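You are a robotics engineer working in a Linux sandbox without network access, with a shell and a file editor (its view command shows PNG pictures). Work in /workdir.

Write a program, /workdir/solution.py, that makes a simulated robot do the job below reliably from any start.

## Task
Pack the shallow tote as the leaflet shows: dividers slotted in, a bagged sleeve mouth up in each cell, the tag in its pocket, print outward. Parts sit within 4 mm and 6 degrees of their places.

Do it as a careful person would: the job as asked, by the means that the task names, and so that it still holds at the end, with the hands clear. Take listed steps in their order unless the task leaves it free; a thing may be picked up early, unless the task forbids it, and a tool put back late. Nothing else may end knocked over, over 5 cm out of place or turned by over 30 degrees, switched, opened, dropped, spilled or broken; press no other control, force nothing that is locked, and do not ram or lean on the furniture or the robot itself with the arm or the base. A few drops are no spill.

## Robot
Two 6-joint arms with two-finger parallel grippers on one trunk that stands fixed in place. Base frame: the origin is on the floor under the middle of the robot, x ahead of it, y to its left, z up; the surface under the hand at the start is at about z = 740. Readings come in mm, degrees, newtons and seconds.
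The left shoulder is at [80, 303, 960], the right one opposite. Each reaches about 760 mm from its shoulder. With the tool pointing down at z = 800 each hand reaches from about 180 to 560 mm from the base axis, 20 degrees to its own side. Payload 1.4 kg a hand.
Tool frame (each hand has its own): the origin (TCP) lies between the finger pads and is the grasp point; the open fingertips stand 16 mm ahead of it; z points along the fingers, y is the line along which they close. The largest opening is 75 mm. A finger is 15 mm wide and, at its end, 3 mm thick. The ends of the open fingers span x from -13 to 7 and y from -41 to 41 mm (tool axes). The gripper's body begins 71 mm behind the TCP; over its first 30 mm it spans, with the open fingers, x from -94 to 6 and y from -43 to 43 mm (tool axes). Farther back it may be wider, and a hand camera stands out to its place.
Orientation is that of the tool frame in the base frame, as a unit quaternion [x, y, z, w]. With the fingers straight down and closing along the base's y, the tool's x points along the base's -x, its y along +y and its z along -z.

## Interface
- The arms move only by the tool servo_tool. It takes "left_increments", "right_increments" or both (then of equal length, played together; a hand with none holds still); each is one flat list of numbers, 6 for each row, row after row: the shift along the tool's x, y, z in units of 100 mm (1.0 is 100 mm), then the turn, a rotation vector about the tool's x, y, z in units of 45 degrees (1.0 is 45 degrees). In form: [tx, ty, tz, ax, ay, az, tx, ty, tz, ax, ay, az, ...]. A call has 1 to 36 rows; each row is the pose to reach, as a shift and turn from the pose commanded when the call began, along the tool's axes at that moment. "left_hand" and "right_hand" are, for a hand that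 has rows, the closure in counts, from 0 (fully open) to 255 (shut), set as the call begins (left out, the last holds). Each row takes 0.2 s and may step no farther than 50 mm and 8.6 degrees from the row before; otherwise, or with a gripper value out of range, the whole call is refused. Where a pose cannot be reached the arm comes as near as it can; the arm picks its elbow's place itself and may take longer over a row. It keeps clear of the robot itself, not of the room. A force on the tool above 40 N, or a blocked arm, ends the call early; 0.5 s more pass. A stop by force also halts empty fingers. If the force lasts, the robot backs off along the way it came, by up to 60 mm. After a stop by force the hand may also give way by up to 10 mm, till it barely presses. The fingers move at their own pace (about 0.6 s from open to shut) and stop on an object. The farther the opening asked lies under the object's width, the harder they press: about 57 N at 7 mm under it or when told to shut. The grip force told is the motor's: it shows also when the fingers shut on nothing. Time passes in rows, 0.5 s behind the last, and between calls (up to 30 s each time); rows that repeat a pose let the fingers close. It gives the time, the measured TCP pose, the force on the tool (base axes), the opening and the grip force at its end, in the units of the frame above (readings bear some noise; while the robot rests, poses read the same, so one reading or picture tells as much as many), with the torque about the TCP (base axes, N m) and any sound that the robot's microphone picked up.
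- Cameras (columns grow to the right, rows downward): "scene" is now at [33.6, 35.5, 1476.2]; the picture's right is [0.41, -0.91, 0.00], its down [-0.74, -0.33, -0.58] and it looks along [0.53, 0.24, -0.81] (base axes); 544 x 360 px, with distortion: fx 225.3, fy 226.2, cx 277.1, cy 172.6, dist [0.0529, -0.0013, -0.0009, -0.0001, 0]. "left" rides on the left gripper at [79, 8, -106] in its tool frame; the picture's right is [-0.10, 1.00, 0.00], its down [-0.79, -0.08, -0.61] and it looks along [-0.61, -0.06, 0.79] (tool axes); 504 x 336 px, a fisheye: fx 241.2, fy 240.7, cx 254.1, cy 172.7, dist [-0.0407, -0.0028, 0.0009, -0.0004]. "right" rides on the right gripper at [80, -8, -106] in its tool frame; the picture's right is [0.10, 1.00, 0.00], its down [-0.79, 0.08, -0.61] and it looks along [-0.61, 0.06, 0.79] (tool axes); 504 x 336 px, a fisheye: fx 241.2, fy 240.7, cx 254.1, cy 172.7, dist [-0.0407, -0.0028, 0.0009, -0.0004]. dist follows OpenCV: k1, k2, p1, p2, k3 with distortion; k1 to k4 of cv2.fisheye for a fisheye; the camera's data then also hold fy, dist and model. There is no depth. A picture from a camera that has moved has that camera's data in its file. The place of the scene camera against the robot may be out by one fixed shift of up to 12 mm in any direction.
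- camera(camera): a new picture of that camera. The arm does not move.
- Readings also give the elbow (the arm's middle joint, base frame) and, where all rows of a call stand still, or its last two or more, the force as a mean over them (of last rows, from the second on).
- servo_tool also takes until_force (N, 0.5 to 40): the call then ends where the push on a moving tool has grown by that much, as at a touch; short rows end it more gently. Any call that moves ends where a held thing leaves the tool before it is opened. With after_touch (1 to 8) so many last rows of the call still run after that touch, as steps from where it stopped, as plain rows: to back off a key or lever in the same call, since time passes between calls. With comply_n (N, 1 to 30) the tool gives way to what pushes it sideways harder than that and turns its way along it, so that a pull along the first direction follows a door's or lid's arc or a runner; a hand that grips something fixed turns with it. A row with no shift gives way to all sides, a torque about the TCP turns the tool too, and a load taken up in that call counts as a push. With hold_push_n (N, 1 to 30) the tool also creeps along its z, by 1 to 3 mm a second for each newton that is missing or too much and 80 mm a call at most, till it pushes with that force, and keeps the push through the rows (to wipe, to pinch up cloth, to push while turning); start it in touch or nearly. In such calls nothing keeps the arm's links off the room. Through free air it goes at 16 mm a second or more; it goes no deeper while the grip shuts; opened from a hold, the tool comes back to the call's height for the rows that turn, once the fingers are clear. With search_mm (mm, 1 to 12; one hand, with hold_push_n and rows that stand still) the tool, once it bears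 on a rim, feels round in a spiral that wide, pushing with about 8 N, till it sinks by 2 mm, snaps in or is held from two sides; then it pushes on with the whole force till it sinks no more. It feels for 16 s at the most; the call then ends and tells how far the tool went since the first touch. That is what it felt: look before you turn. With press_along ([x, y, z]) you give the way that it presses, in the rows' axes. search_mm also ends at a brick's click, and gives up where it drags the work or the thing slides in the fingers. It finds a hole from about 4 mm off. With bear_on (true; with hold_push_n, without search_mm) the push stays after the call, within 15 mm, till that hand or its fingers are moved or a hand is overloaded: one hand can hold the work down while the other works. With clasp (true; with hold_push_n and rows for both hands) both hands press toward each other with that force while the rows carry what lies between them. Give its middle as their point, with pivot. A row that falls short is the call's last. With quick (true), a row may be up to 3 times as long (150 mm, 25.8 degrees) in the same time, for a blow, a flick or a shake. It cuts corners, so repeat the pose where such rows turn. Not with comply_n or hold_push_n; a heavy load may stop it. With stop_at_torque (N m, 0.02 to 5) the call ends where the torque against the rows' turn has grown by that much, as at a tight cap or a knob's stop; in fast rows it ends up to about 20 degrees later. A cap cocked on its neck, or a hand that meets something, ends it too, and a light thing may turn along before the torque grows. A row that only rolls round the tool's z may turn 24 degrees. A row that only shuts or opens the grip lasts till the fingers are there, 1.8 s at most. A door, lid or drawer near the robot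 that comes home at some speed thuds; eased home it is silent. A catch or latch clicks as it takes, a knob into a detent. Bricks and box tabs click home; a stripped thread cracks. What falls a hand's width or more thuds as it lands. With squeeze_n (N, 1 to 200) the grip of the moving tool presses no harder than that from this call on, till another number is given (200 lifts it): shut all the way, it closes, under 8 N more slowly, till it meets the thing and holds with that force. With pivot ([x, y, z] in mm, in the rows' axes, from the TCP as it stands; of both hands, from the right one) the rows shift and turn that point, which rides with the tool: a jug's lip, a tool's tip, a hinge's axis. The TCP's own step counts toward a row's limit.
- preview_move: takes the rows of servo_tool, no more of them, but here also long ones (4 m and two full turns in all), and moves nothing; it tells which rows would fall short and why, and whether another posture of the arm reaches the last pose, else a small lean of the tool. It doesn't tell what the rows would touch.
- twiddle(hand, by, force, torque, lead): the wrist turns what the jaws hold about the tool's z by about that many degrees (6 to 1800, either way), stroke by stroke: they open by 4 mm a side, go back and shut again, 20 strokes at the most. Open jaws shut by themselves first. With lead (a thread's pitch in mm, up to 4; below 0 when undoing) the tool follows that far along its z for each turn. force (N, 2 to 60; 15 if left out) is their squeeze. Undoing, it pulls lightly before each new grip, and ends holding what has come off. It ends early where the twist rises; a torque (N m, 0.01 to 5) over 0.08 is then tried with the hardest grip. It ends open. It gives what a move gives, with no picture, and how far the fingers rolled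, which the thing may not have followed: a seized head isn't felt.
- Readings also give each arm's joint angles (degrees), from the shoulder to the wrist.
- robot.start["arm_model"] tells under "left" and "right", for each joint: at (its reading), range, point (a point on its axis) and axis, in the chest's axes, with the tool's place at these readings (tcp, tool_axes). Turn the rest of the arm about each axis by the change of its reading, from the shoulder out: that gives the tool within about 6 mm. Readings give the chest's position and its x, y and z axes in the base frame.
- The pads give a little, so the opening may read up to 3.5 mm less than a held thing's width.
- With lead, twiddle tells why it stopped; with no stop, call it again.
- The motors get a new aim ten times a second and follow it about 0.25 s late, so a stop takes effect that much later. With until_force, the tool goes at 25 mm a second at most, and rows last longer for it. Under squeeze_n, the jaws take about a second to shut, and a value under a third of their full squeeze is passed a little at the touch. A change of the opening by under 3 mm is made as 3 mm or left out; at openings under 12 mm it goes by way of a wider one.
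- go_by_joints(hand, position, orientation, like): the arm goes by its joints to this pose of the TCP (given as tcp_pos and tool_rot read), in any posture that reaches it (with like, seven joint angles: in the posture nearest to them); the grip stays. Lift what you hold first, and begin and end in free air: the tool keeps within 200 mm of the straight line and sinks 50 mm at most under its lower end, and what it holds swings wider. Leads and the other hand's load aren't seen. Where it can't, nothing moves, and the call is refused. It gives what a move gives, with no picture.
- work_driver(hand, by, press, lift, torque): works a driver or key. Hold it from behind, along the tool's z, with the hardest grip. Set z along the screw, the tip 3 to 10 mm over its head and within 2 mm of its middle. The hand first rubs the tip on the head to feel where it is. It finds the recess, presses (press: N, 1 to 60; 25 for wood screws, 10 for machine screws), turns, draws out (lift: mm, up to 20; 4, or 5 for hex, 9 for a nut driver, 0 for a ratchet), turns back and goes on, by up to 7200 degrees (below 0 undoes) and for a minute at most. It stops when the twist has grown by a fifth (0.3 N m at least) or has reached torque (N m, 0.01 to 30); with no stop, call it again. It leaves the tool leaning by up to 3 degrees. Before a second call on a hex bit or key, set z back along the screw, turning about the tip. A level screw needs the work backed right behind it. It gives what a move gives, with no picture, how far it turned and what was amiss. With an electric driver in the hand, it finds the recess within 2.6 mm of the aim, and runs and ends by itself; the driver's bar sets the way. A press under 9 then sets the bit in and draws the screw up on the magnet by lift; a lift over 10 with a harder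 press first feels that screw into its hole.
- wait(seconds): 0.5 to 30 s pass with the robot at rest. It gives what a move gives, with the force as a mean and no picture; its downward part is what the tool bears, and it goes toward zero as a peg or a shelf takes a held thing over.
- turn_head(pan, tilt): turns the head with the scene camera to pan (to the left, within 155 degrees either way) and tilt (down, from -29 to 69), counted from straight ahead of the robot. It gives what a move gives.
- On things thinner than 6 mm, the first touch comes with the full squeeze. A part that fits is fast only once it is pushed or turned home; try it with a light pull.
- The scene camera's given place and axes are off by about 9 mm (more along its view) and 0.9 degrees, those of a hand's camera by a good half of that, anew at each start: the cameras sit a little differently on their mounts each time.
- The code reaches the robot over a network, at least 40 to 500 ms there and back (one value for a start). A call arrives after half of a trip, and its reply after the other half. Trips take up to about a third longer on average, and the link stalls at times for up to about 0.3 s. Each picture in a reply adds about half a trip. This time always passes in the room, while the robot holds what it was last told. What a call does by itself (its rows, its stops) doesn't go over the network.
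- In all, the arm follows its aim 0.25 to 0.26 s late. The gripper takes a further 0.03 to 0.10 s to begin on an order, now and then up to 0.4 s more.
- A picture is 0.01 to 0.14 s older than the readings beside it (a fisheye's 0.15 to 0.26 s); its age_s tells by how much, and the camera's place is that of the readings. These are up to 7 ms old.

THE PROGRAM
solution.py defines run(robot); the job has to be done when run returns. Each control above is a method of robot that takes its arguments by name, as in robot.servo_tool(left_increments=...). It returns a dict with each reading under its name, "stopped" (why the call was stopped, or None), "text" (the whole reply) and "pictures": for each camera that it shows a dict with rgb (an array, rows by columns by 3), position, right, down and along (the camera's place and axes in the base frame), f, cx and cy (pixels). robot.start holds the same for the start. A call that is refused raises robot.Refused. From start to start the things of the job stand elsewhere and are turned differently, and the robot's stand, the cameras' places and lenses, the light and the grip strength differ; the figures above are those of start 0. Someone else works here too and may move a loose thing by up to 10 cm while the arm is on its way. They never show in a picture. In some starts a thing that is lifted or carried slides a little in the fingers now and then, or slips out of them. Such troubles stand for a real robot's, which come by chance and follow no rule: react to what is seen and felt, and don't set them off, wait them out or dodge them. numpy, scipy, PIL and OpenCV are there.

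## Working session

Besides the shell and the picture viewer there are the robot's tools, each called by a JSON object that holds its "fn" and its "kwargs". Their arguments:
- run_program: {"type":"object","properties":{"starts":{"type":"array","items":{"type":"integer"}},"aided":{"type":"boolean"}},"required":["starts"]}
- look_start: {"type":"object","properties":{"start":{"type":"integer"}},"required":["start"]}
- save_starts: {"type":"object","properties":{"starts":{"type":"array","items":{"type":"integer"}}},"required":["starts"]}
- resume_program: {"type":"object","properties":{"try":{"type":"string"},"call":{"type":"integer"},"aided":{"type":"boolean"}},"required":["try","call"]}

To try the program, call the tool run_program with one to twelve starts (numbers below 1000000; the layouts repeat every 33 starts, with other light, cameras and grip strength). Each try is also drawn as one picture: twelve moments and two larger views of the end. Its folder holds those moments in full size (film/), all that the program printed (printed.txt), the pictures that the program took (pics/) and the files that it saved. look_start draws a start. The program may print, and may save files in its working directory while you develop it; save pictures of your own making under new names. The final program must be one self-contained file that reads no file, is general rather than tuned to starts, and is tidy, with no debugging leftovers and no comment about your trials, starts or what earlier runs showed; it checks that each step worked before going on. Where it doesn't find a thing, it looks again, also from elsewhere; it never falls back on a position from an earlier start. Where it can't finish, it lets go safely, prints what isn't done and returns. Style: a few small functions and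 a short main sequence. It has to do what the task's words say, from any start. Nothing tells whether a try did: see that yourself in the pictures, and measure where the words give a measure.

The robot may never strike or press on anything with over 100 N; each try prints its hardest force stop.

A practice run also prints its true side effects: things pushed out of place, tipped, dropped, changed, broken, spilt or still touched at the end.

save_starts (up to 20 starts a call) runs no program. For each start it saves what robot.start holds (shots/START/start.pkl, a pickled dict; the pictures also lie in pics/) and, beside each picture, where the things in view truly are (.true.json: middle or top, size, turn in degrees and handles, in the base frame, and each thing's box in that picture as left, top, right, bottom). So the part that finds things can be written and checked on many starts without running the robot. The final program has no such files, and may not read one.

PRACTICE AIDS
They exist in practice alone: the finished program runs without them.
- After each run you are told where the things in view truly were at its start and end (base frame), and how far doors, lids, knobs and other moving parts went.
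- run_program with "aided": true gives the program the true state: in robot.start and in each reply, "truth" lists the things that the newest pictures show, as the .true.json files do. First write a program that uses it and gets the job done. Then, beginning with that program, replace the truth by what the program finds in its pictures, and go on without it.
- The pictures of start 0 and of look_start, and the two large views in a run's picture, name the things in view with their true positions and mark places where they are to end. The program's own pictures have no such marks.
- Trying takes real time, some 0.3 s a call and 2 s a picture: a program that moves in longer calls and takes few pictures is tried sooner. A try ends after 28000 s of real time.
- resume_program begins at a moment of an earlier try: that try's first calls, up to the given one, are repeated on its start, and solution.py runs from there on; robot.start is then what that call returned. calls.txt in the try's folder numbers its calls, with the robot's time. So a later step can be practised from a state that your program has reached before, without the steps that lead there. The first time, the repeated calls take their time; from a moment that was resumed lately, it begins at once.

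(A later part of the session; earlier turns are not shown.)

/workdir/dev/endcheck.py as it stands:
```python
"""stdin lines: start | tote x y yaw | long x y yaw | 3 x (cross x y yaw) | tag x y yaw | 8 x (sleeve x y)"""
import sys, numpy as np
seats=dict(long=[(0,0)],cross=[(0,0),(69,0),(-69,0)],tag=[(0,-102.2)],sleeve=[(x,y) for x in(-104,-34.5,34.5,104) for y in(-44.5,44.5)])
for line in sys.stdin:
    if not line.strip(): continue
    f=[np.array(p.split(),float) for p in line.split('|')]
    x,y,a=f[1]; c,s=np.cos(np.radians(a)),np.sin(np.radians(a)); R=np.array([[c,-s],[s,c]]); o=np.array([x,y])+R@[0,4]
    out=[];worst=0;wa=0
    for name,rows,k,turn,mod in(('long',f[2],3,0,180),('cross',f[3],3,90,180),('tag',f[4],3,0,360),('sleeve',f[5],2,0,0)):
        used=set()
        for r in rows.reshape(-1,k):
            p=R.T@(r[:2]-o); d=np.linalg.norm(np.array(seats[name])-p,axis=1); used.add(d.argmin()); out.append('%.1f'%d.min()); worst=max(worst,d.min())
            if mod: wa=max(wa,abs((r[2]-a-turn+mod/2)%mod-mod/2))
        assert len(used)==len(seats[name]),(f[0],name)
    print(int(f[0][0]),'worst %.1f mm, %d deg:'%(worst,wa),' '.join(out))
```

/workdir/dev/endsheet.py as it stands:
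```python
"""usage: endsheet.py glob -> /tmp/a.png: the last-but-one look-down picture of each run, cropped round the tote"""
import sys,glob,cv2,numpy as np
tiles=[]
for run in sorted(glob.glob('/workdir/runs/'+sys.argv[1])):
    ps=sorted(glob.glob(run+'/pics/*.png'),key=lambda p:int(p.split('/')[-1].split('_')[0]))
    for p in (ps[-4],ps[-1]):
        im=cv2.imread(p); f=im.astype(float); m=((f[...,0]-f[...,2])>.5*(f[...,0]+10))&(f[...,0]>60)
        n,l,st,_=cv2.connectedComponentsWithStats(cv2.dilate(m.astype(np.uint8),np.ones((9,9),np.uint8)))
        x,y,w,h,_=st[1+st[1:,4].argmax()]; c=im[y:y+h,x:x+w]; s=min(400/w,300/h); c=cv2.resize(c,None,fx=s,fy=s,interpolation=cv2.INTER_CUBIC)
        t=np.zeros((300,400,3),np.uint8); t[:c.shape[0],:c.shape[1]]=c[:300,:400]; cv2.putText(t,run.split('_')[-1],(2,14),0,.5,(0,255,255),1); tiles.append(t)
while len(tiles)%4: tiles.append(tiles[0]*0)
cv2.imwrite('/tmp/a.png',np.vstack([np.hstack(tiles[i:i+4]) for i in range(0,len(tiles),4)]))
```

View /tmp/a.png

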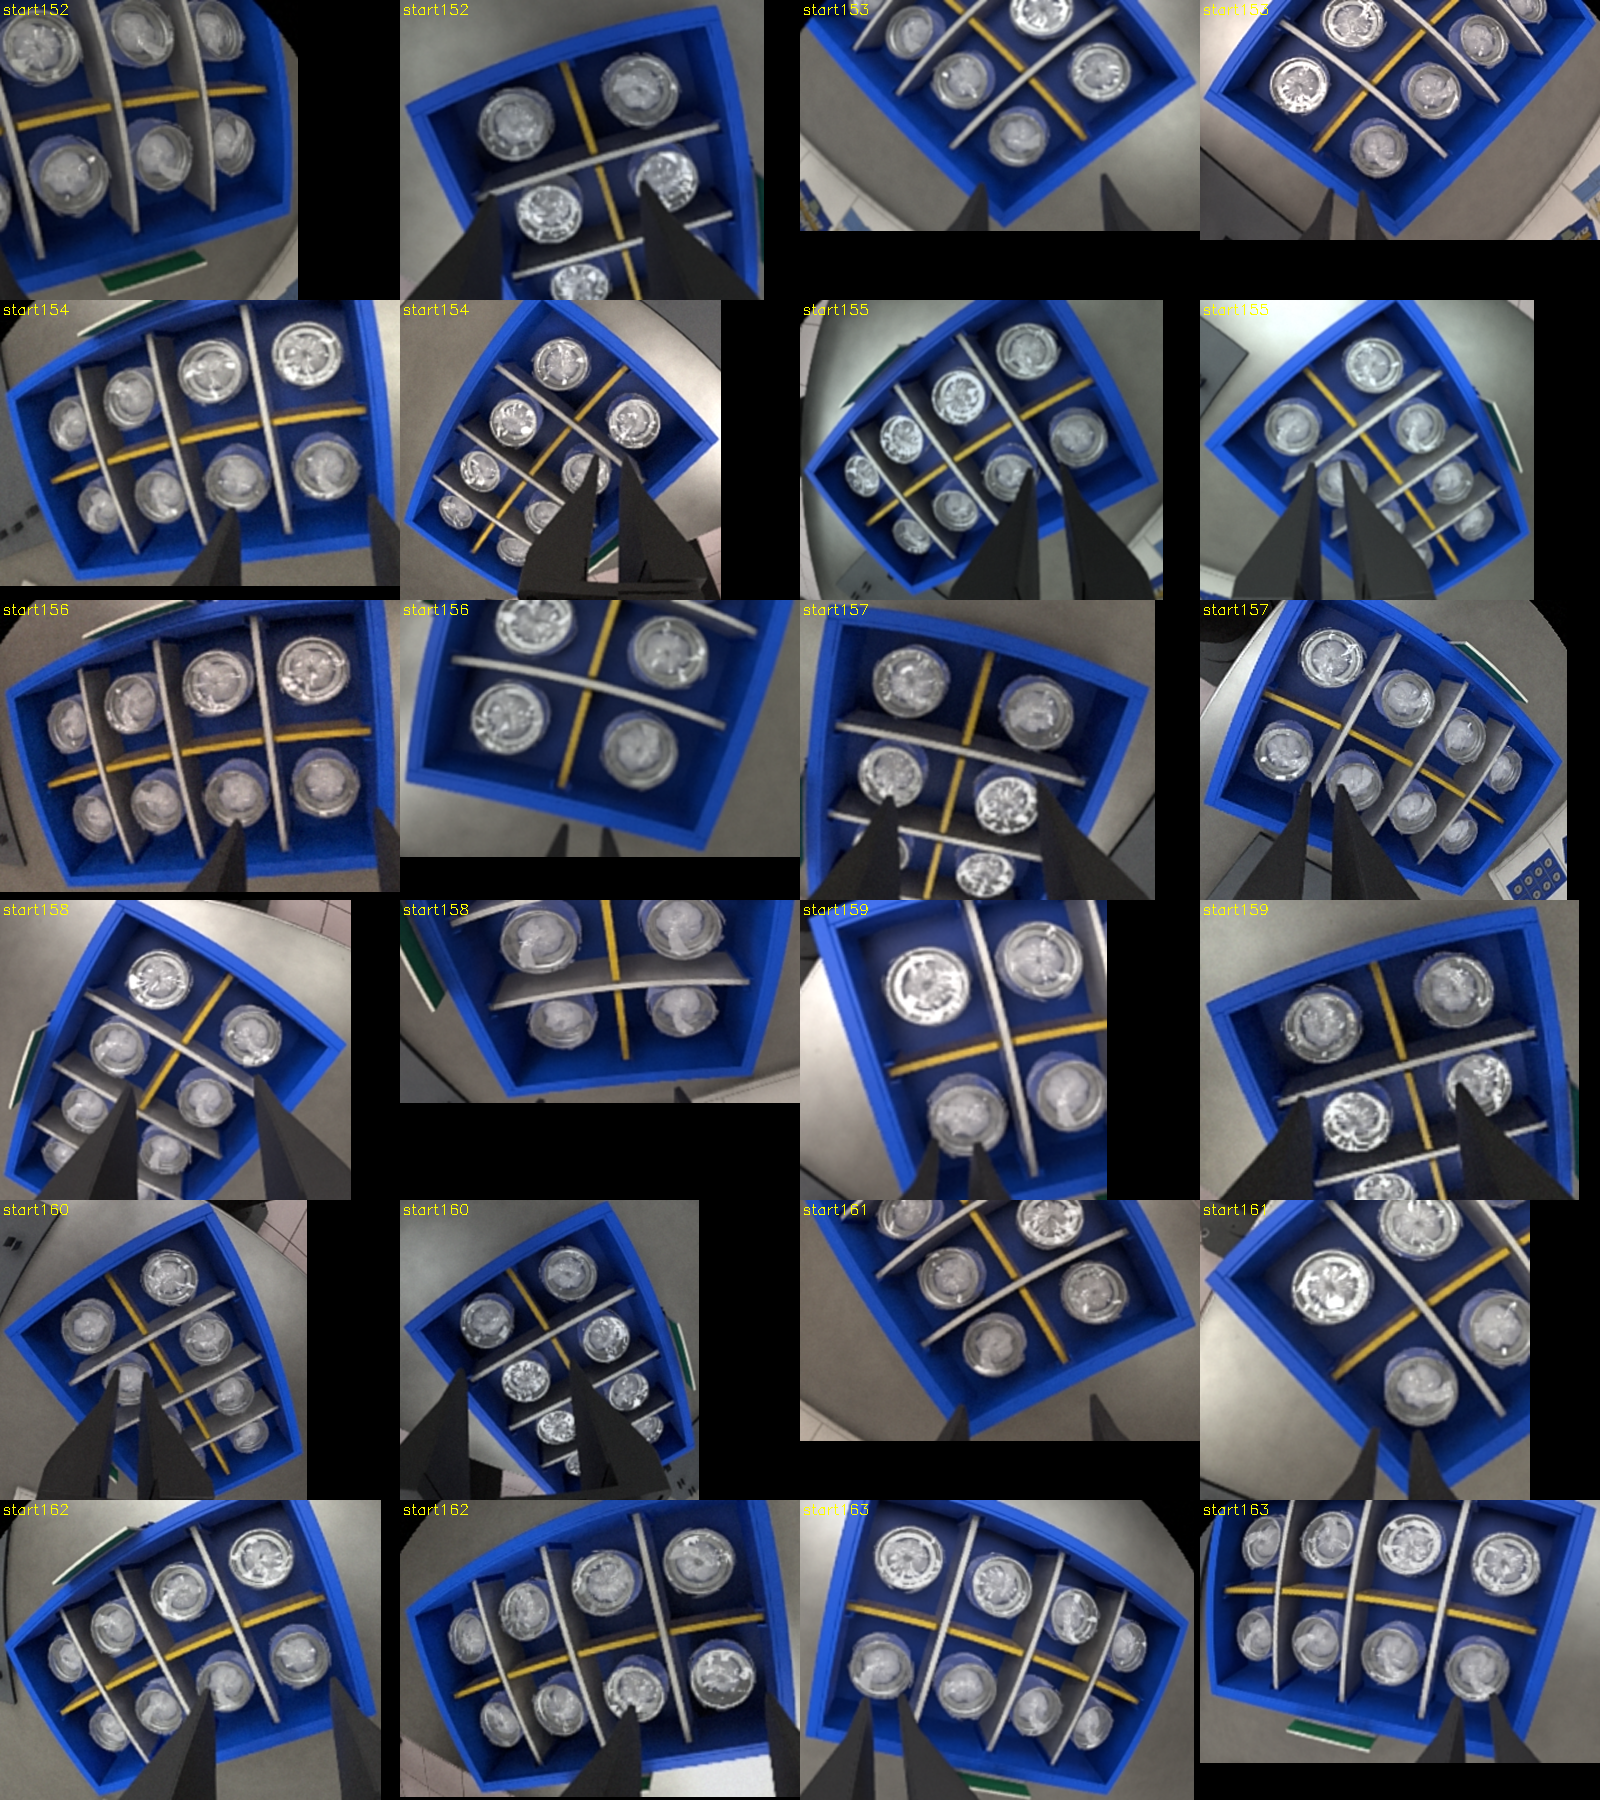

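View /workdir/runs/046_start163/film.png

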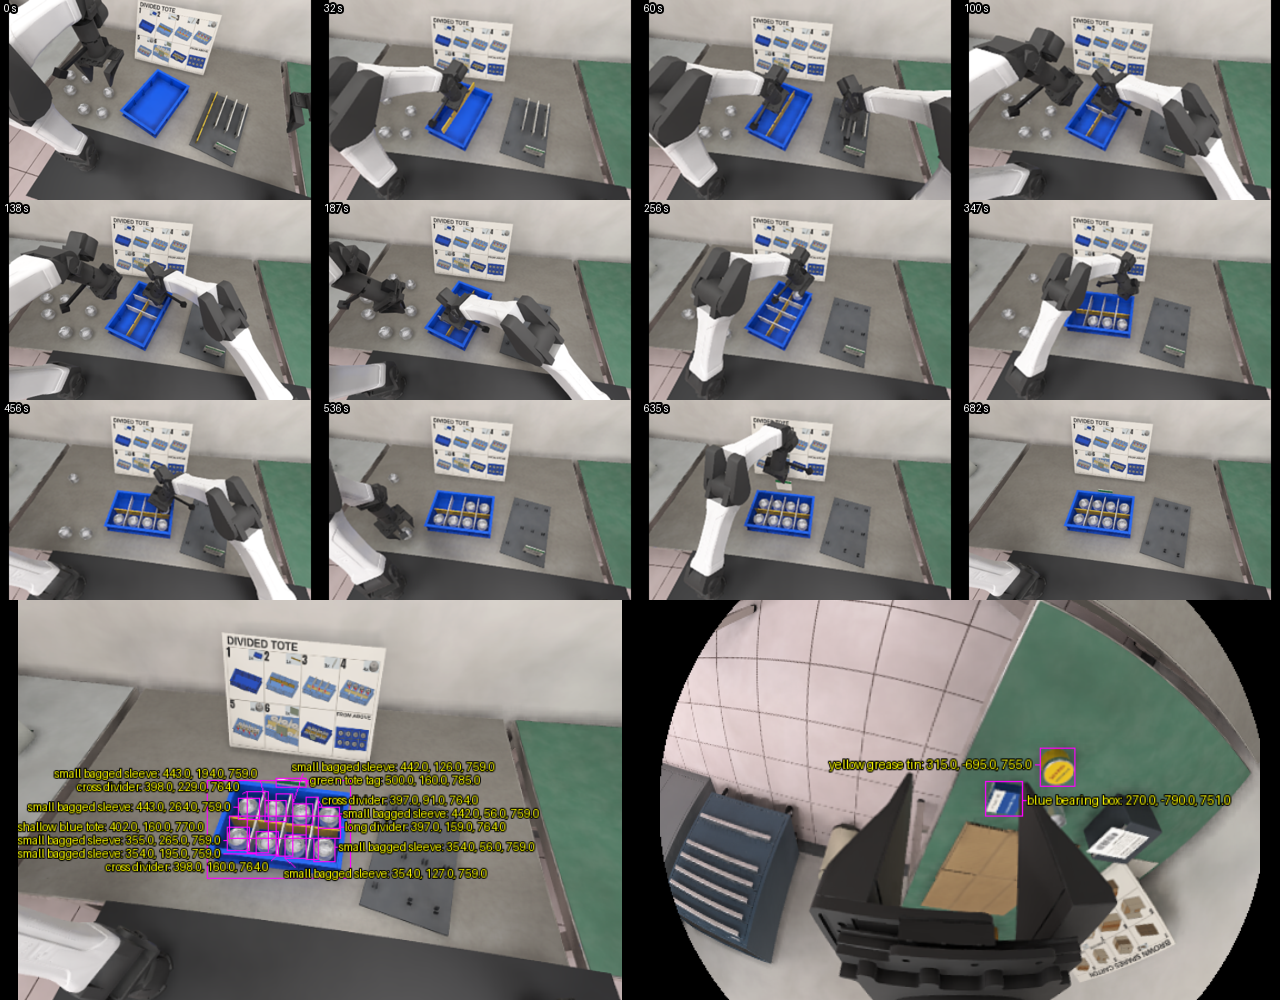

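{"fn": "run_program", "kwargs": {"starts": [164,165,166,167,168,169,170,171,172,173,174,175]}}

```text
start 164: the program ran to its end; ended at 1005 s after 459 calls; force stops 0; side effects: none; picture: runs/047_start164/film.png
truly, at the start (base frame, mm): shallow blue tote middle [565.0, 29.0, 770.0], turned -102.0 degrees; long divider middle [528.0, -223.0, 768.0], turned 5.0 degrees; cross divider middle [582.0, -267.0, 768.0], turned 5.0 degrees; cross divider middle [585.0, -315.0, 768.0], turned 5.0 degrees; cross divider middle [589.0, -363.0, 768.0], turned 5.0 degrees; green tote tag middle [422.0, -339.0, 783.0], turned -85.0 degrees; small bagged sleeve middle [528.0, 280.0, 755.0], turned -29.0 degrees; small bagged sleeve middle [382.0, 377.0, 755.0], turned -49.0 degrees; small bagged sleeve middle [434.0, 554.0, 755.0], turned 116.0 degrees; small bagged sleeve middle [634.0, 256.0, 755.0], turned 160.0 degrees; small bagged sleeve middle [452.0, 272.0, 755.0], turned -87.0 degrees; small bagged sleeve middle [665.0, 534.0, 755.0], turned -64.0 degrees; small bagged sleeve middle [383.0, 181.0, 755.0], turned -34.0 degrees; small bagged sleeve middle [552.0, 423.0, 755.0], turned -93.0 degrees; divider stand middle [531.0, -295.0, 753.0], turned -85.0 degrees
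truly, at the end (base frame, mm): shallow blue tote middle [465.0, 61.0, 770.0], turned -99.0 degrees; long divider middle [468.0, 60.0, 764.0], turned 80.0 degrees; cross divider middle [468.0, 60.0, 764.0], turned -10.0 degrees; cross divider middle [480.0, 129.0, 764.0], turned -10.0 degrees; cross divider middle [457.0, -8.0, 764.0], turned -9.0 degrees; green tote tag middle [368.0, 78.0, 785.0], turned -99.0 degrees; small bagged sleeve middle [519.0, 89.0, 759.0], turned -101.0 degrees; small bagged sleeve middle [431.0, 101.0, 759.0], turned -165.0 degrees; small bagged sleeve middle [507.0, 17.0, 759.0], turned 15.0 degrees; small bagged sleeve middle [420.0, 34.0, 759.0], turned 45.0 degrees; small bagged sleeve middle [443.0, 171.0, 759.0], turned 172.0 degrees; small bagged sleeve middle [408.0, -33.0, 759.0], turned -163.0 degrees; small bagged sleeve middle [496.0, -49.0, 759.0], turned -66.0 degrees; small bagged sleeve middle [531.0, 155.0, 759.0], turned 166.0 degrees; yellow grease tin middle [465.0, -795.0, 755.0], turned -100.0 degrees
Setback: a sleeve is not where it was.
Setback: what the left hand held has slipped out.

start 165: the program ran to its end; ended at 656 s after 390 calls; force stops 0; side effects: none; picture: runs/047_start165/film.png
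truly, at the start (base frame, mm): shallow blue tote middle [538.0, 149.0, 770.0], turned 170.0 degrees; long divider middle [503.0, -108.0, 768.0], turned 8.0 degrees; cross divider middle [559.0, -148.0, 768.0], turned 8.0 degrees; cross divider middle [565.0, -196.0, 768.0], turned 8.0 degrees; cross divider middle [572.0, -243.0, 768.0], turned 8.0 degrees; green tote tag middle [403.0, -229.0, 783.0], turned -82.0 degrees; small bagged sleeve middle [574.0, 343.0, 755.0], turned 9.0 degrees; small bagged sleeve middle [411.0, 347.0, 755.0], turned 87.0 degrees; small bagged sleeve middle [525.0, 475.0, 755.0], turned -41.0 degrees; small bagged sleeve middle [335.0, 460.0, 755.0], turned 125.0 degrees; small bagged sleeve middle [419.0, 482.0, 755.0], turned 146.0 degrees; small bagged sleeve middle [649.0, 459.0, 755.0], turned 60.0 degrees; small bagged sleeve middle [530.0, 586.0, 755.0], turned 17.0 degrees; small bagged sleeve middle [322.0, 224.0, 755.0], turned -52.0 degrees; divider stand middle [510.0, -179.0, 753.0], turned -82.0 degrees
truly, at the end (base frame, mm): shallow blue tote middle [438.0, 99.0, 770.0], turned -71.0 degrees; long divider middle [441.0, 100.0, 764.0], turned 109.0 degrees; cross divider middle [441.0, 100.0, 764.0], turned -161.0 degrees; cross divider middle [419.0, 166.0, 764.0], turned 19.0 degrees; cross divider middle [463.0, 35.0, 764.0], turned 19.0 degrees; green tote tag middle [345.0, 66.0, 785.0], turned -71.0 degrees; small bagged sleeve middle [472.0, 148.0, 759.0], turned -47.0 degrees; small bagged sleeve middle [367.0, 184.0, 759.0], turned 1.0 degrees; small bagged sleeve middle [494.0, 82.0, 759.0], turned -112.0 degrees; small bagged sleeve middle [388.0, 118.0, 759.0], turned 39.0 degrees; small bagged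 sleeve middle [517.0, 17.0, 759.0], turned 45.0 degrees; small bagged sleeve middle [433.0, -11.0, 759.0], turned -41.0 degrees; small bagged sleeve middle [449.0, 213.0, 759.0], turned -69.0 degrees; small bagged sleeve middle [412.0, 53.0, 759.0], turned -65.0 degrees; yellow grease tin middle [415.0, -745.0, 755.0], turned -100.0 degrees; blue bearing box middle [370.0, -840.0, 751.0], turned -84.0 degrees

start 166: the program ran to its end; ended at 594 s after 353 calls; force stops 0; side effects: none; picture: runs/047_start166/film.png
truly, at the start (base frame, mm): shallow blue tote middle [337.0, 40.0, 770.0], turned -95.0 degrees; long divider middle [428.0, -224.0, 768.0], turned -10.0 degrees; cross divider middle [470.0, -280.0, 768.0], turned -10.0 degrees; cross divider middle [462.0, -327.0, 768.0], turned -10.0 degrees; cross divider middle [454.0, -375.0, 768.0], turned -10.0 degrees; green tote tag middle [297.0, -311.0, 783.0], turned -100.0 degrees; small bagged sleeve middle [583.0, 453.0, 755.0], turned 68.0 degrees; small bagged sleeve middle [407.0, 279.0, 755.0], turned -173.0 degrees; small bagged sleeve middle [477.0, 534.0, 755.0], turned -40.0 degrees; small bagged sleeve middle [574.0, 165.0, 755.0], turned 110.0 degrees; small bagged sleeve middle [307.0, 291.0, 755.0], turned 154.0 degrees; small bagged sleeve middle [276.0, 398.0, 755.0], turned 116.0 degrees; small bagged sleeve middle [572.0, 78.0, 755.0], turned 140.0 degrees; small bagged sleeve middle [575.0, 282.0, 755.0], turned -160.0 degrees; divider stand middle [414.0, -295.0, 753.0], turned -100.0 degrees
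truly, at the end (base frame, mm): shallow blue tote middle [327.0, 33.0, 770.0], turned -108.0 degrees; long divider middle [331.0, 31.0, 764.0], turned 72.0 degrees; cross divider middle [332.0, 31.0, 764.0], turned -18.0 degrees; cross divider middle [353.0, 97.0, 764.0], turned -18.0 degrees; cross divider middle [309.0, -34.0, 764.0], turned -18.0 degrees; green tote tag middle [235.0, 64.0, 785.0], turned -108.0 degrees; small bagged sleeve middle [383.0, 50.0, 759.0], turned 93.0 degrees; small bagged sleeve middle [300.0, 78.0, 759.0], turned 78.0 degrees; small bagged sleeve middle [323.0, 144.0, 759.0], turned 165.0 degrees; small bagged sleeve middle [362.0, -15.0, 759.0], turned 31.0 degrees; small bagged sleeve middle [279.0, 12.0, 759.0], turned 45.0 degrees; small bagged sleeve middle [257.0, -54.0, 759.0], turned 126.0 degrees; small bagged sleeve middle [406.0, 117.0, 759.0], turned 75.0 degrees; small bagged sleeve middle [341.0, -81.0, 759.0], turned 106.0 degrees; yellow grease tin middle [315.0, -795.0, 755.0], turned -100.0 degrees; blue bearing box middle [270.0, -890.0, 751.0], turned -84.0 degrees
Setback: the sleeve's seat is out of reach.

start 167: the program ran to its end; ended at 796 s after 428 calls; force stops 0; side effects: none; picture: runs/047_start167/film.png
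truly, at the start (base frame, mm): shallow blue tote middle [509.0, 57.0, 770.0], turned -13.0 degrees; long divider middle [521.0, -133.0, 768.0], turned -6.0 degrees; cross divider middle [566.0, -186.0, 768.0], turned -6.0 degrees; cross divider middle [561.0, -234.0, 768.0], turned -6.0 degrees; cross divider middle [556.0, -281.0, 768.0], turned -6.0 degrees; green tote tag middle [396.0, -228.0, 783.0], turned -96.0 degrees; small bagged sleeve middle [425.0, 351.0, 755.0], turned -158.0 degrees; small bagged sleeve middle [614.0, 304.0, 755.0], turned -88.0 degrees; small bagged sleeve middle [442.0, 435.0, 755.0], turned 99.0 degrees; small bagged sleeve middle [488.0, 267.0, 755.0], turned 11.0 degrees; small bagged sleeve middle [476.0, 533.0, 755.0], turned 82.0 degrees; small bagged sleeve middle [668.0, 523.0, 755.0], turned 151.0 degrees; small bagged sleeve middle [703.0, 246.0, 755.0], turned 19.0 degrees; small bagged sleeve middle [566.0, 408.0, 755.0], turned -136.0 degrees; divider stand middle [511.0, -204.0, 753.0], turned -96.0 degrees
truly, at the end (base frame, mm): shallow blue tote middle [471.0, 113.0, 770.0], turned -72.0 degrees; long divider middle [475.0, 114.0, 764.0], turned -72.0 degrees; cross divider middle [475.0, 114.0, 764.0], turned 18.0 degrees; cross divider middle [453.0, 180.0, 764.0], turned 18.0 degrees; cross divider middle [497.0, 49.0, 764.0], turned 18.0 degrees; green tote tag middle [378.0, 83.0, 785.0], turned -72.0 degrees; small bagged sleeve middle [422.0, 133.0, 759.0], turned 115.0 degrees; small bagged sleeve middle [486.0, 226.0, 759.0], turned -145.0 degrees; small bagged sleeve middle [401.0, 201.0, 759.0], turned 13.0 degrees; small bagged sleeve middle [550.0, 29.0, 759.0], turned -31.0 degrees; small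 bagged sleeve middle [528.0, 95.0, 759.0], turned -16.0 degrees; small bagged sleeve middle [445.0, 68.0, 759.0], turned 52.0 degrees; small bagged sleeve middle [466.0, 3.0, 759.0], turned -52.0 degrees; small bagged sleeve middle [506.0, 162.0, 759.0], turned 153.0 degrees
Setback: what the left hand held has slipped out.
Setback: what the left hand held has slipped out.

start 168: the program ran to its end; ended at 740 s after 369 calls; force stops 0; side effects: none; picture: runs/047_start168/film.png
truly, at the start (base frame, mm): shallow blue tote middle [448.0, 141.0, 770.0], turned -91.0 degrees; long divider middle [456.0, -104.0, 768.0], turned 5.0 degrees; cross divider middle [510.0, -148.0, 768.0], turned 5.0 degrees; cross divider middle [514.0, -196.0, 768.0], turned 5.0 degrees; cross divider middle [518.0, -243.0, 768.0], turned 5.0 degrees; green tote tag middle [350.0, -220.0, 783.0], turned -85.0 degrees; small bagged sleeve middle [300.0, 192.0, 755.0], turned -87.0 degrees; small bagged sleeve middle [321.0, 597.0, 755.0], turned 175.0 degrees; small bagged sleeve middle [367.0, 403.0, 755.0], turned 161.0 degrees; small bagged sleeve middle [453.0, 343.0, 755.0], turned 54.0 degrees; small bagged sleeve middle [483.0, 672.0, 755.0], turned -98.0 degrees; small bagged sleeve middle [259.0, 400.0, 755.0], turned -26.0 degrees; small bagged sleeve middle [608.0, 71.0, 755.0], turned 141.0 degrees; small bagged sleeve middle [524.0, 424.0, 755.0], turned -177.0 degrees; yellow grease tin middle [365.0, -695.0, 755.0], turned -100.0 degrees; divider stand middle [460.0, -176.0, 753.0], turned -85.0 degrees
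truly, at the end (base frame, mm): shallow blue tote middle [410.0, 108.0, 770.0], turned -70.0 degrees; long divider middle [413.0, 110.0, 764.0], turned -70.0 degrees; cross divider middle [413.0, 109.0, 764.0], turned 20.0 degrees; cross divider middle [390.0, 175.0, 764.0], turned 20.0 degrees; cross divider middle [436.0, 44.0, 764.0], turned 20.0 degrees; green tote tag middle [318.0, 74.0, 785.0], turned -70.0 degrees; small bagged sleeve middle [468.0, 92.0, 759.0], turned -140.0 degrees; small bagged sleeve middle [492.0, 27.0, 759.0], turned 61.0 degrees; small bagged sleeve middle [359.0, 128.0, 759.0], turned 91.0 degrees; small bagged sleeve middle [336.0, 193.0, 759.0], turned -31.0 degrees; small bagged sleeve middle [420.0, 223.0, 759.0], turned 163.0 degrees; small bagged sleeve middle [383.0, 63.0, 759.0], turned -156.0 degrees; small bagged sleeve middle [408.0, -2.0, 759.0], turned 72.0 degrees; small bagged sleeve middle [443.0, 158.0, 759.0], turned 85.0 degrees; yellow grease tin middle [365.0, -695.0, 755.0], turned -100.0 degrees; blue bearing box middle [320.0, -790.0, 751.0], turned -84.0 degrees

start 169: the program ran to its end; ended at 640 s after 390 calls; force stops 0; side effects: none; picture: runs/047_start169/film.png
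truly, at the start (base frame, mm): shallow blue tote middle [408.0, 139.0, 770.0], turned -93.0 degrees; long divider middle [378.0, -92.0, 768.0], turned 14.0 degrees; cross divider middle [437.0, -127.0, 768.0], turned 14.0 degrees; cross divider middle [449.0, -173.0, 768.0], turned 14.0 degrees; cross divider middle [460.0, -220.0, 768.0], turned 14.0 degrees; green tote tag middle [291.0, -223.0, 783.0], turned -76.0 degrees; small bagged sleeve middle [250.0, 561.0, 755.0], turned -89.0 degrees; small bagged sleeve middle [455.0, 579.0, 755.0], turned 121.0 degrees; small bagged sleeve middle [373.0, 476.0, 755.0], turned 156.0 degrees; small bagged sleeve middle [251.0, 120.0, 755.0], turned -98.0 degrees; small bagged sleeve middle [552.0, 489.0, 755.0], turned -134.0 degrees; small bagged sleeve middle [297.0, 377.0, 755.0], turned -58.0 degrees; small bagged sleeve middle [464.0, 370.0, 755.0], turned 141.0 degrees; small bagged sleeve middle [551.0, 348.0, 755.0], turned -102.0 degrees; divider stand middle [392.0, -162.0, 753.0], turned -76.0 degrees; yellow grease tin middle [315.0, -695.0, 755.0], turned -100.0 degrees
truly, at the end (base frame, mm): shallow blue tote middle [413.0, 170.0, 770.0], turned -84.0 degrees; long divider middle [416.0, 170.0, 764.0], turned -84.0 degrees; cross divider middle [416.0, 170.0, 764.0], turned 6.0 degrees; cross divider middle [409.0, 239.0, 764.0], turned 6.0 degrees; cross divider middle [423.0, 102.0, 764.0], turned 6.0 degrees; green tote tag middle [314.0, 158.0, 785.0], turned -84.0 degrees; small bagged sleeve middle [370.0, 200.0, 759.0], turned 142.0 degrees; small bagged sleeve middle [466.0, 141.0, 759.0], turned 23.0 degrees; small bagged sleeve middle [361.0, 269.0, 759.0], turned 43.0 degrees; small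 bagged sleeve middle [377.0, 131.0, 759.0], turned 44.0 degrees; small bagged sleeve middle [449.0, 279.0, 759.0], turned 143.0 degrees; small bagged sleeve middle [384.0, 62.0, 759.0], turned -16.0 degrees; small bagged sleeve middle [473.0, 72.0, 759.0], turned 43.0 degrees; small bagged sleeve middle [456.0, 210.0, 759.0], turned -170.0 degrees; yellow grease tin middle [315.0, -695.0, 755.0], turned -100.0 degrees; blue bearing box middle [270.0, -790.0, 751.0], turned -84.0 degrees
Setback: the sleeve's seat is out of reach.
Setback: what the left hand held has slipped out.
Setback: the sleeve's seat is out of reach.

start 170: the program ran to its end; ended at 651 s after 341 calls; force stops 0; side effects: none; picture: runs/047_start170/film.png
truly, at the start (base frame, mm): shallow blue tote middle [508.0, -46.0, 770.0], turned 6.0 degrees; long divider middle [514.0, -237.0, 768.0], turned 9.0 degrees; cross divider middle [570.0, -277.0, 768.0], turned 9.0 degrees; cross divider middle [577.0, -325.0, 768.0], turned 9.0 degrees; cross divider middle [584.0, -372.0, 768.0], turned 9.0 degrees; green tote tag middle [416.0, -360.0, 783.0], turned -81.0 degrees; small bagged sleeve middle [629.0, 154.0, 755.0], turned -166.0 degrees; small bagged sleeve middle [409.0, 317.0, 755.0], turned -57.0 degrees; small bagged sleeve middle [312.0, 299.0, 755.0], turned -100.0 degrees; small bagged sleeve middle [525.0, 177.0, 755.0], turned -177.0 degrees; small bagged sleeve middle [339.0, 505.0, 755.0], turned 116.0 degrees; small bagged sleeve middle [396.0, 415.0, 755.0], turned -29.0 degrees; small bagged sleeve middle [348.0, 161.0, 755.0], turned 152.0 degrees; small bagged sleeve middle [522.0, 371.0, 755.0], turned 112.0 degrees; divider stand middle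 [522.0, -309.0, 753.0], turned -81.0 degrees
truly, at the end (base frame, mm): shallow blue tote middle [388.0, -10.0, 770.0], turned -89.0 degrees; long divider middle [392.0, -10.0, 764.0], turned -89.0 degrees; cross divider middle [392.0, -10.0, 764.0], turned 1.0 degrees; cross divider middle [391.0, 59.0, 764.0], turned 1.0 degrees; cross divider middle [393.0, -79.0, 764.0], turned 0.0 degrees; green tote tag middle [290.0, -11.0, 785.0], turned -89.0 degrees; small bagged sleeve middle [349.0, -115.0, 759.0], turned 106.0 degrees; small bagged sleeve middle [438.0, -114.0, 759.0], turned -131.0 degrees; small bagged sleeve middle [347.0, -44.0, 759.0], turned 157.0 degrees; small bagged sleeve middle [434.0, 94.0, 759.0], turned 109.0 degrees; small bagged sleeve middle [347.0, 94.0, 759.0], turned -2.0 degrees; small bagged sleeve middle [436.0, -44.0, 759.0], turned -117.0 degrees; small bagged sleeve middle [346.0, 24.0, 759.0], turned 109.0 degrees; small bagged sleeve middle [436.0, 23.0, 759.0], turned -5.0 degrees

start 171: the program ran to its end; ended at 741 s after 386 calls; force stops 0; side effects: none; picture: runs/047_start171/film.png
truly, at the start (base frame, mm): shallow blue tote middle [425.0, 125.0, 770.0], turned 94.0 degrees; long divider middle [409.0, -128.0, 768.0], turned -5.0 degrees; cross divider middle [455.0, -180.0, 768.0], turned -5.0 degrees; cross divider middle [450.0, -228.0, 768.0], turned -5.0 degrees; cross divider middle [446.0, -275.0, 768.0], turned -5.0 degrees; green tote tag middle [285.0, -224.0, 783.0], turned -95.0 degrees; small bagged sleeve middle [262.0, 99.0, 755.0], turned -29.0 degrees; small bagged sleeve middle [194.0, 497.0, 755.0], turned -53.0 degrees; small bagged sleeve middle [236.0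, 400.0, 755.0], turned -59.0 degrees; small bagged sleeve middle [360.0, 335.0, 755.0], turned -101.0 degrees; small bagged sleeve middle [366.0, 469.0, 755.0], turned 101.0 degrees; small bagged sleeve middle [277.0, 479.0, 755.0], turned 20.0 degrees; small bagged sleeve middle [207.0, 248.0, 755.0], turned 109.0 degrees; small bagged sleeve middle [219.0, 592.0, 755.0], turned -126.0 degrees; divider stand middle [400.0, -199.0, 753.0], turned -95.0 degrees; tote leaflet middle [656.0, 183.0, 873.0], turned -88.0 degrees
truly, at the end (base frame, mm): shallow blue tote middle [377.0, 100.0, 770.0], turned 18.0 degrees; long divider middle [376.0, 103.0, 764.0], turned -162.0 degrees; cross divider middle [376.0, 103.0, 764.0], turned -72.0 degrees; cross divider middle [310.0, 81.0, 764.0], turned -72.0 degrees; cross divider middle [442.0, 125.0, 764.0], turned -72.0 degrees; green tote tag middle [408.0, 7.0, 785.0], turned 18.0 degrees; small bagged sleeve middle [329.0, 135.0, 759.0], turned -176.0 degrees; small bagged sleeve middle [356.0, 50.0, 759.0], turned 24.0 degrees; small bagged sleeve middle [422.0, 71.0, 759.0], turned 78.0 degrees; small bagged sleeve middle [463.0, 178.0, 759.0], turned 97.0 degrees; small bagged sleeve middle [262.0, 113.0, 759.0], turned 74.0 degrees; small bagged sleeve middle [291.0, 30.0, 759.0], turned 172.0 degrees; small bagged sleeve middle [489.0, 93.0, 759.0], turned -99.0 degrees; small bagged sleeve middle [394.0, 157.0, 759.0], turned 11.0 degrees; yellow grease tin middle [265.0, -695.0, 755.0], turned -100.0 degrees; blue bearing box middle [220.0, -790.0, 751.0], turned -84.0 degrees
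Setback: the sleeve's seat is out of reach.

start 172: the program ran to its end; ended at 707 s after 414 calls; force stops 0; side effects: none; picture: runs/047_start172/film.png
truly, at the start (base frame, mm): shallow blue tote middle [477.0, -46.0, 770.0], turned -92.0 degrees; long divider middle [458.0, -291.0, 768.0], turned -17.0 degrees; cross divider middle [492.0, -352.0, 768.0], turned -17.0 degrees; cross divider middle [479.0, -398.0, 768.0], turned -17.0 degrees; cross divider middle [465.0, -444.0, 768.0], turned -17.0 degrees; green tote tag middle [317.0, -361.0, 783.0], turned -107.0 degrees; small bagged sleeve middle [455.0, 356.0, 755.0], turned -24.0 degrees; small bagged sleeve middle [287.0, 82.0, 755.0], turned -158.0 degrees; small bagged sleeve middle [424.0, 173.0, 755.0], turned -21.0 degrees; small bagged sleeve middle [323.0, 176.0, 755.0], turned 44.0 degrees; small bagged sleeve middle [702.0, 244.0, 755.0], turned -121.0 degrees; small bagged sleeve middle [594.0, 188.0, 755.0], turned 54.0 degrees; small bagged sleeve middle [516.0, 230.0, 755.0], turned -87.0 degrees; small bagged sleeve middle [327.0, 319.0, 755.0], turned 39.0 degrees; divider stand middle [435.0, -360.0, 753.0], turned -107.0 degrees
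truly, at the end (base frame, mm): shallow blue tote middle [423.0, -22.0, 770.0], turned -142.0 degrees; long divider middle [425.0, -25.0, 764.0], turned 38.0 degrees; cross divider middle [425.0, -24.0, 764.0], turned -52.0 degrees; cross divider middle [480.0, 17.0, 764.0], turned -52.0 degrees; cross divider middle [371.0, -67.0, 764.0], turned -52.0 degrees; green tote tag middle [364.0, 55.0, 785.0], turned -142.0 degrees; small bagged sleeve middle [426.0, -81.0, 759.0], turned 165.0 degrees; small bagged sleeve middle [483.0, 74.0, 759.0], turned 121.0 degrees; small bagged sleeve middle [370.0, -125.0, 759.0], turned -102.0 degrees; small bagged sleeve middle [425.0, 33.0, 759.0], turned 39.0 degrees; small bagged sleeve middle [317.0, -54.0, 759.0], turned -84.0 degrees; small bagged sleeve middle [537.0, 4.0, 759.0], turned -79.0 degrees; small bagged sleeve middle [482.0, -39.0, 759.0], turned 177.0 degrees; small bagged sleeve middle [373.0, -11.0, 759.0], turned 78.0 degrees
Setback: a sleeve is not where it was.
Setback: the sleeve is not in the middle of its seat.
Setback: what the left hand held has slipped out.

start 173: the program ran to its end; ended at 549 s after 336 calls; force stops 0; side effects: none; picture: runs/047_start173/film.png
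truly, at the start (base frame, mm): shallow blue tote middle [401.0, 100.0, 770.0], turned -90.0 degrees; long divider middle [431.0, -128.0, 768.0], turned -13.0 degrees; cross divider middle [469.0, -186.0, 768.0], turned -13.0 degrees; cross divider middle [458.0, -233.0, 768.0], turned -13.0 degrees; cross divider middle [446.0, -280.0, 768.0], turned -13.0 degrees; green tote tag middle [295.0, -205.0, 783.0], turned -103.0 degrees; small bagged sleeve middle [268.0, 329.0, 755.0], turned -54.0 degrees; small bagged sleeve middle [248.0, 60.0, 755.0], turned 98.0 degrees; small bagged sleeve middle [408.0, 345.0, 755.0], turned -122.0 degrees; small bagged sleeve middle [546.0, 427.0, 755.0], turned 152.0 degrees; small bagged sleeve middle [335.0, 455.0, 755.0], turned -157.0 degrees; small bagged sleeve middle [535.0, 504.0, 755.0], turned -76.0 degrees; small bagged sleeve middle [544.0, 312.0, 755.0], turned -126.0 degrees; small bagged sleeve middle [252.0, 605.0, 755.0], turned -15.0 degrees; divider stand middle [412.0, -198.0, 753.0], turned -103.0 degrees
truly, at the end (base frame, mm): shallow blue tote middle [409.0, 112.0, 770.0], turned -69.0 degrees; long divider middle [412.0, 113.0, 764.0], turned 111.0 degrees; cross divider middle [412.0, 113.0, 764.0], turned 21.0 degrees; cross divider middle [387.0, 177.0, 764.0], turned 21.0 degrees; cross divider middle [437.0, 49.0, 764.0], turned 21.0 degrees; green tote tag middle [318.0, 76.0, 785.0], turned -69.0 degrees; small bagged sleeve middle [383.0, 66.0, 759.0], turned 177.0 degrees; small bagged sleeve middle [409.0, -1.0, 759.0], turned 149.0 degrees; small bagged sleeve middle [333.0, 194.0, 759.0], turned 169.0 degrees; small bagged sleeve middle [442.0, 162.0, 759.0], turned 83.0 degrees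; small bagged sleeve middle [359.0, 129.0, 759.0], turned 119.0 degrees; small bagged sleeve middle [417.0, 225.0, 759.0], turned -175.0 degrees; small bagged sleeve middle [467.0, 97.0, 759.0], turned -180.0 degrees; small bagged sleeve middle [492.0, 33.0, 759.0], turned -144.0 degrees; yellow grease tin middle [315.0, -745.0, 755.0], turned -100.0 degrees; blue bearing box middle [270.0, -840.0, 751.0], turned -84.0 degrees

start 174: the program ran to its end; ended at 538 s after 336 calls; force stops 0; side effects: none; picture: runs/047_start174/film.png
truly, at the start (base frame, mm): shallow blue tote middle [411.0, -116.0, 770.0], turned -93.0 degrees; long divider middle [413.0, -315.0, 768.0], turned 2.0 degrees; cross divider middle [465.0, -362.0, 768.0], turned 2.0 degrees; cross divider middle [466.0, -410.0, 768.0], turned 2.0 degrees; cross divider middle [468.0, -458.0, 768.0], turned 2.0 degrees; green tote tag middle [302.0, -427.0, 783.0], turned -88.0 degrees; small bagged sleeve middle [446.0, 438.0, 755.0], turned 46.0 degrees; small bagged sleeve middle [232.0, 15.0, 755.0], turned 171.0 degrees; small bagged sleeve middle [275.0, 240.0, 755.0], turned 71.0 degrees; small bagged sleeve middle [366.0, 123.0, 755.0], turned -157.0 degrees; small bagged sleeve middle [357.0, 279.0, 755.0], turned 127.0 degrees; small bagged sleeve middle [469.0, 276.0, 755.0], turned 176.0 degrees; small bagged sleeve middle [540.0, 89.0, 755.0], turned 72.0 degrees; small bagged sleeve middle [258.0, 93.0, 755.0], turned -69.0 degrees; divider stand middle [413.0, -388.0, 753.0], turned -88.0 degrees; tote leaflet middle [728.0, -141.0, 873.0], turned -89.0 degrees
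truly, at the end (base frame, mm): shallow blue tote middle [389.0, -60.0, 770.0], turned -142.0 degrees; long divider middle [391.0, -62.0, 764.0], turned 38.0 degrees; cross divider middle [391.0, -62.0, 764.0], turned -52.0 degrees; cross divider middle [445.0, -20.0, 764.0], turned -52.0 degrees; cross divider middle [336.0, -105.0, 764.0], turned -52.0 degrees; green tote tag middle [329.0, 18.0, 785.0], turned -142.0 degrees; small bagged sleeve middle [390.0, -119.0, 759.0], turned 39.0 degrees; small bagged sleeve middle [282.0, -91.0, 759.0], turned 74.0 degrees; small bagged sleeve middle [336.0, -48.0, 759.0], turned -12.0 degrees; small bagged sleeve middle [338.0, -161.0, 759.0], turned 106.0 degrees; small bagged sleeve middle [445.0, 37.0, 759.0], turned 0.0 degrees; small bagged sleeve middle [446.0, -77.0, 759.0], turned 64.0 degrees; small bagged sleeve middle [499.0, -34.0, 759.0], turned -25.0 degrees; small bagged sleeve middle [390.0, -7.0, 759.0], turned -152.0 degrees; divider stand middle [413.0, -388.0, 753.0], turned -88.0 degrees

start 175: the program ran to its end; ended at 741 s after 365 calls; force stops 0; side effects: none; picture: runs/047_start175/film.png
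truly, at the start (base frame, mm): shallow blue tote middle [555.0, 49.0, 770.0], turned 95.0 degrees; long divider middle [547.0, -225.0, 768.0], turned -7.0 degrees; cross divider middle [591.0, -279.0, 768.0], turned -7.0 degrees; cross divider middle [585.0, -327.0, 768.0], turned -7.0 degrees; cross divider middle [579.0, -374.0, 768.0], turned -7.0 degrees; green tote tag middle [420.0, -317.0, 783.0], turned -97.0 degrees; small bagged sleeve middle [400.0, 264.0, 755.0], turned 12.0 degrees; small bagged sleeve middle [381.0, 92.0, 755.0], turned -144.0 degrees; small bagged sleeve middle [321.0, 367.0, 755.0], turned -95.0 degrees; small bagged sleeve middle [568.0, 294.0, 755.0], turned 42.0 degrees; small bagged sleeve middle [450.0, 396.0, 755.0], turned 132.0 degrees; small bagged sleeve middle [362.0, 523.0, 755.0], turned -86.0 degrees; small bagged sleeve middle [351.0, 451.0, 755.0], turned -111.0 degrees; small bagged sleeve middle [637.0, 381.0, 755.0], turned 96.0 degrees; divider stand middle [536.0, -296.0, 753.0], turned -97.0 degrees
truly, at the end (base frame, mm): shallow blue tote middle [454.0, 36.0, 770.0], turned 58.0 degrees; long divider middle [452.0, 38.0, 764.0], turned 58.0 degrees; cross divider middle [452.0, 38.0, 764.0], turned -32.0 degrees; cross divider middle [416.0, -21.0, 764.0], turned -32.0 degrees; cross divider middle [488.0, 97.0, 764.0], turned -32.0 degrees; green tote tag middle [539.0, -15.0, 785.0], turned 59.0 degrees; small bagged sleeve middle [434.0, -72.0, 759.0], turned -97.0 degrees; small bagged sleeve middle [394.0, 33.0, 759.0], turned 137.0 degrees; small bagged sleeve middle [507.0, 45.0, 759.0], turned 110.0 degrees; small bagged sleeve middle [358.0, -26.0, 759.0], turned -97.0 degrees; small bagged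 sleeve middle [429.0, 90.0, 759.0], turned -7.0 degrees; small bagged sleeve middle [467.0, 150.0, 759.0], turned 119.0 degrees; small bagged sleeve middle [471.0, -16.0, 759.0], turned 109.0 degrees; small bagged sleeve middle [545.0, 103.0, 759.0], turned -29.0 degrees; yellow grease tin middle [415.0, -795.0, 755.0], turned -100.0 degrees; blue bearing box middle [370.0, -890.0, 751.0], turned -84.0 degrees
```

```bash
cd /workdir; python dev/endcheck.py <<'E'
164|465 61 -99|468 60 80|468 60 -10 480 129 -10 457 -8 -9|368 78 -99|519 89 431 101 507 17 420 34 443 171 408 -33 496 -49 531 155
165|438 99 -71|441 100 109|441 100 -161 419 166 19 463 35 19|345 66 -71|472 148 367 184 494 82 388 118 517 17 433 -11 449 213 412 53
166|327 33 -108|331 31 72|332 31 -18 353 97 -18 309 -34 -18|235 64 -108|383 50 300 78 323 144 362 -15 279 12 257 -54 406 117 341 -81
167|471 113 -72|475 114 -72|475 114 18 453 180 18 497 49 18|378 83 -72|422 133 486 226 401 201 550 29 528 95 445 68 466 3 506 162
168|410 108 -70|413 110 -70|413 109 20 390 175 20 436 44 20|318 74 -70|468 92 492 27 359 128 336 193 420 223 383 63 408 -2 443 158
169|413 170 -84|416 170 -84|416 170 6 409 239 6 423 102 6|314 158 -84|370 200 466 141 361 269 377 131 449 279 384 62 473 72 456 210
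170|388 -10 -89|392 -10 -89|392 -10 1 391 59 1 393 -79 0|290 -11 -89|349 -115 438 -114 347 -44 434 94 347 94 436 -44 346 24 436 23
171|377 100 18|376 103 -162|376 103 -72 310 81 -72 442 125 -72|408 7 18|329 135 356 50 422 71 463 178 262 113 291 30 489 93 394 157
172|423 -22 -142|425 -25 38|425 -24 -52 480 17 -52 371 -67 -52|364 55 -142|426 -81 483 74 370 -125 425 33 317 -54 537 4 482 -39 373 -11
173|409 112 -69|412 113 111|412 113 21 387 177 21 437 49 21|318 76 -69|383 66 409 -1 333 194 442 162 359 129 417 225 467 97 492 33
174|389 -60 -142|391 -62 38|391 -62 -52 445 -20 -52 336 -105 -52|329 18 -142|390 -119 282 -91 336 -48 338 -161 445 37 446 -77 499 -34 390 -7
175|454 36 58|452 38 58|452 38 -32 416 -21 -32 488 97 -32|539 -15 59|434 -72 394 33 507 45 358 -26 429 90 467 150 471 -16 545 103
E
python dev/endsheet.py '047*'; cmp solution.py dev/solution_v8.py && echo same; cat runs/04[67]*/printed.txt | sort | uniq -c; grep -l slipped runs/04[67]*/printed.txt | wc -l
```

```text
164 worst 2.5 mm, 1 deg: 1.0 1.0 0.5 1.2 1.6 1.7 0.7 2.4 0.8 2.0 2.5 0.7 2.2
165 worst 1.6 mm, 0 deg: 0.8 0.8 0.6 1.2 1.0 0.9 1.2 1.1 0.6 0.9 1.6 1.0 1.1
166 worst 2.4 mm, 0 deg: 0.8 1.4 1.0 0.5 1.5 1.1 0.9 2.4 0.5 1.4 0.9 0.7 0.1
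167 worst 2.0 mm, 0 deg: 0.3 0.3 0.5 1.0 0.5 0.3 1.4 1.7 0.7 0.3 1.9 2.0 1.3
168 worst 1.8 mm, 0 deg: 1.0 0.8 0.8 1.5 0.5 0.6 0.9 1.8 1.2 0.7 1.5 1.7 1.3
169 worst 2.2 mm, 0 deg: 1.1 1.1 0.8 1.2 2.2 0.9 1.2 0.9 0.8 1.5 0.5 1.0 1.7
170 worst 2.3 mm, 1 deg: 0.1 0.1 0.2 0.2 0.7 0.4 0.9 1.6 1.1 1.5 1.1 0.9 2.3
171 worst 2.1 mm, 0 deg: 0.8 0.8 1.5 0.6 0.8 0.5 1.1 1.2 2.1 1.5 0.8 0.8 0.9
172 worst 3.0 mm, 0 deg: 0.5 1.2 0.4 0.6 1.5 0.6 3.0 1.2 1.9 0.9 2.2 2.0 2.1
173 worst 1.5 mm, 0 deg: 0.9 0.9 1.3 0.5 1.1 0.9 1.5 1.1 0.4 0.7 1.5 0.4 0.8
174 worst 1.8 mm, 0 deg: 1.2 1.2 1.1 1.3 0.8 1.7 1.1 1.6 1.7 1.5 0.1 1.8 1.3
175 worst 2.4 mm, 1 deg: 1.4 1.4 2.0 0.9 2.0 1.8 0.8 1.3 0.6 2.4 1.0 1.6 1.6
same
      4 Setback: a sleeve is not where it was.
      1 Setback: something is in the way of the left hand.
      3 Setback: the sleeve is not in the middle of its seat.
      4 Setback: the sleeve's seat is out of reach.
      2 Setback: the stand is not where it was.
     11 Setback: what the left hand held has slipped out.
9
```

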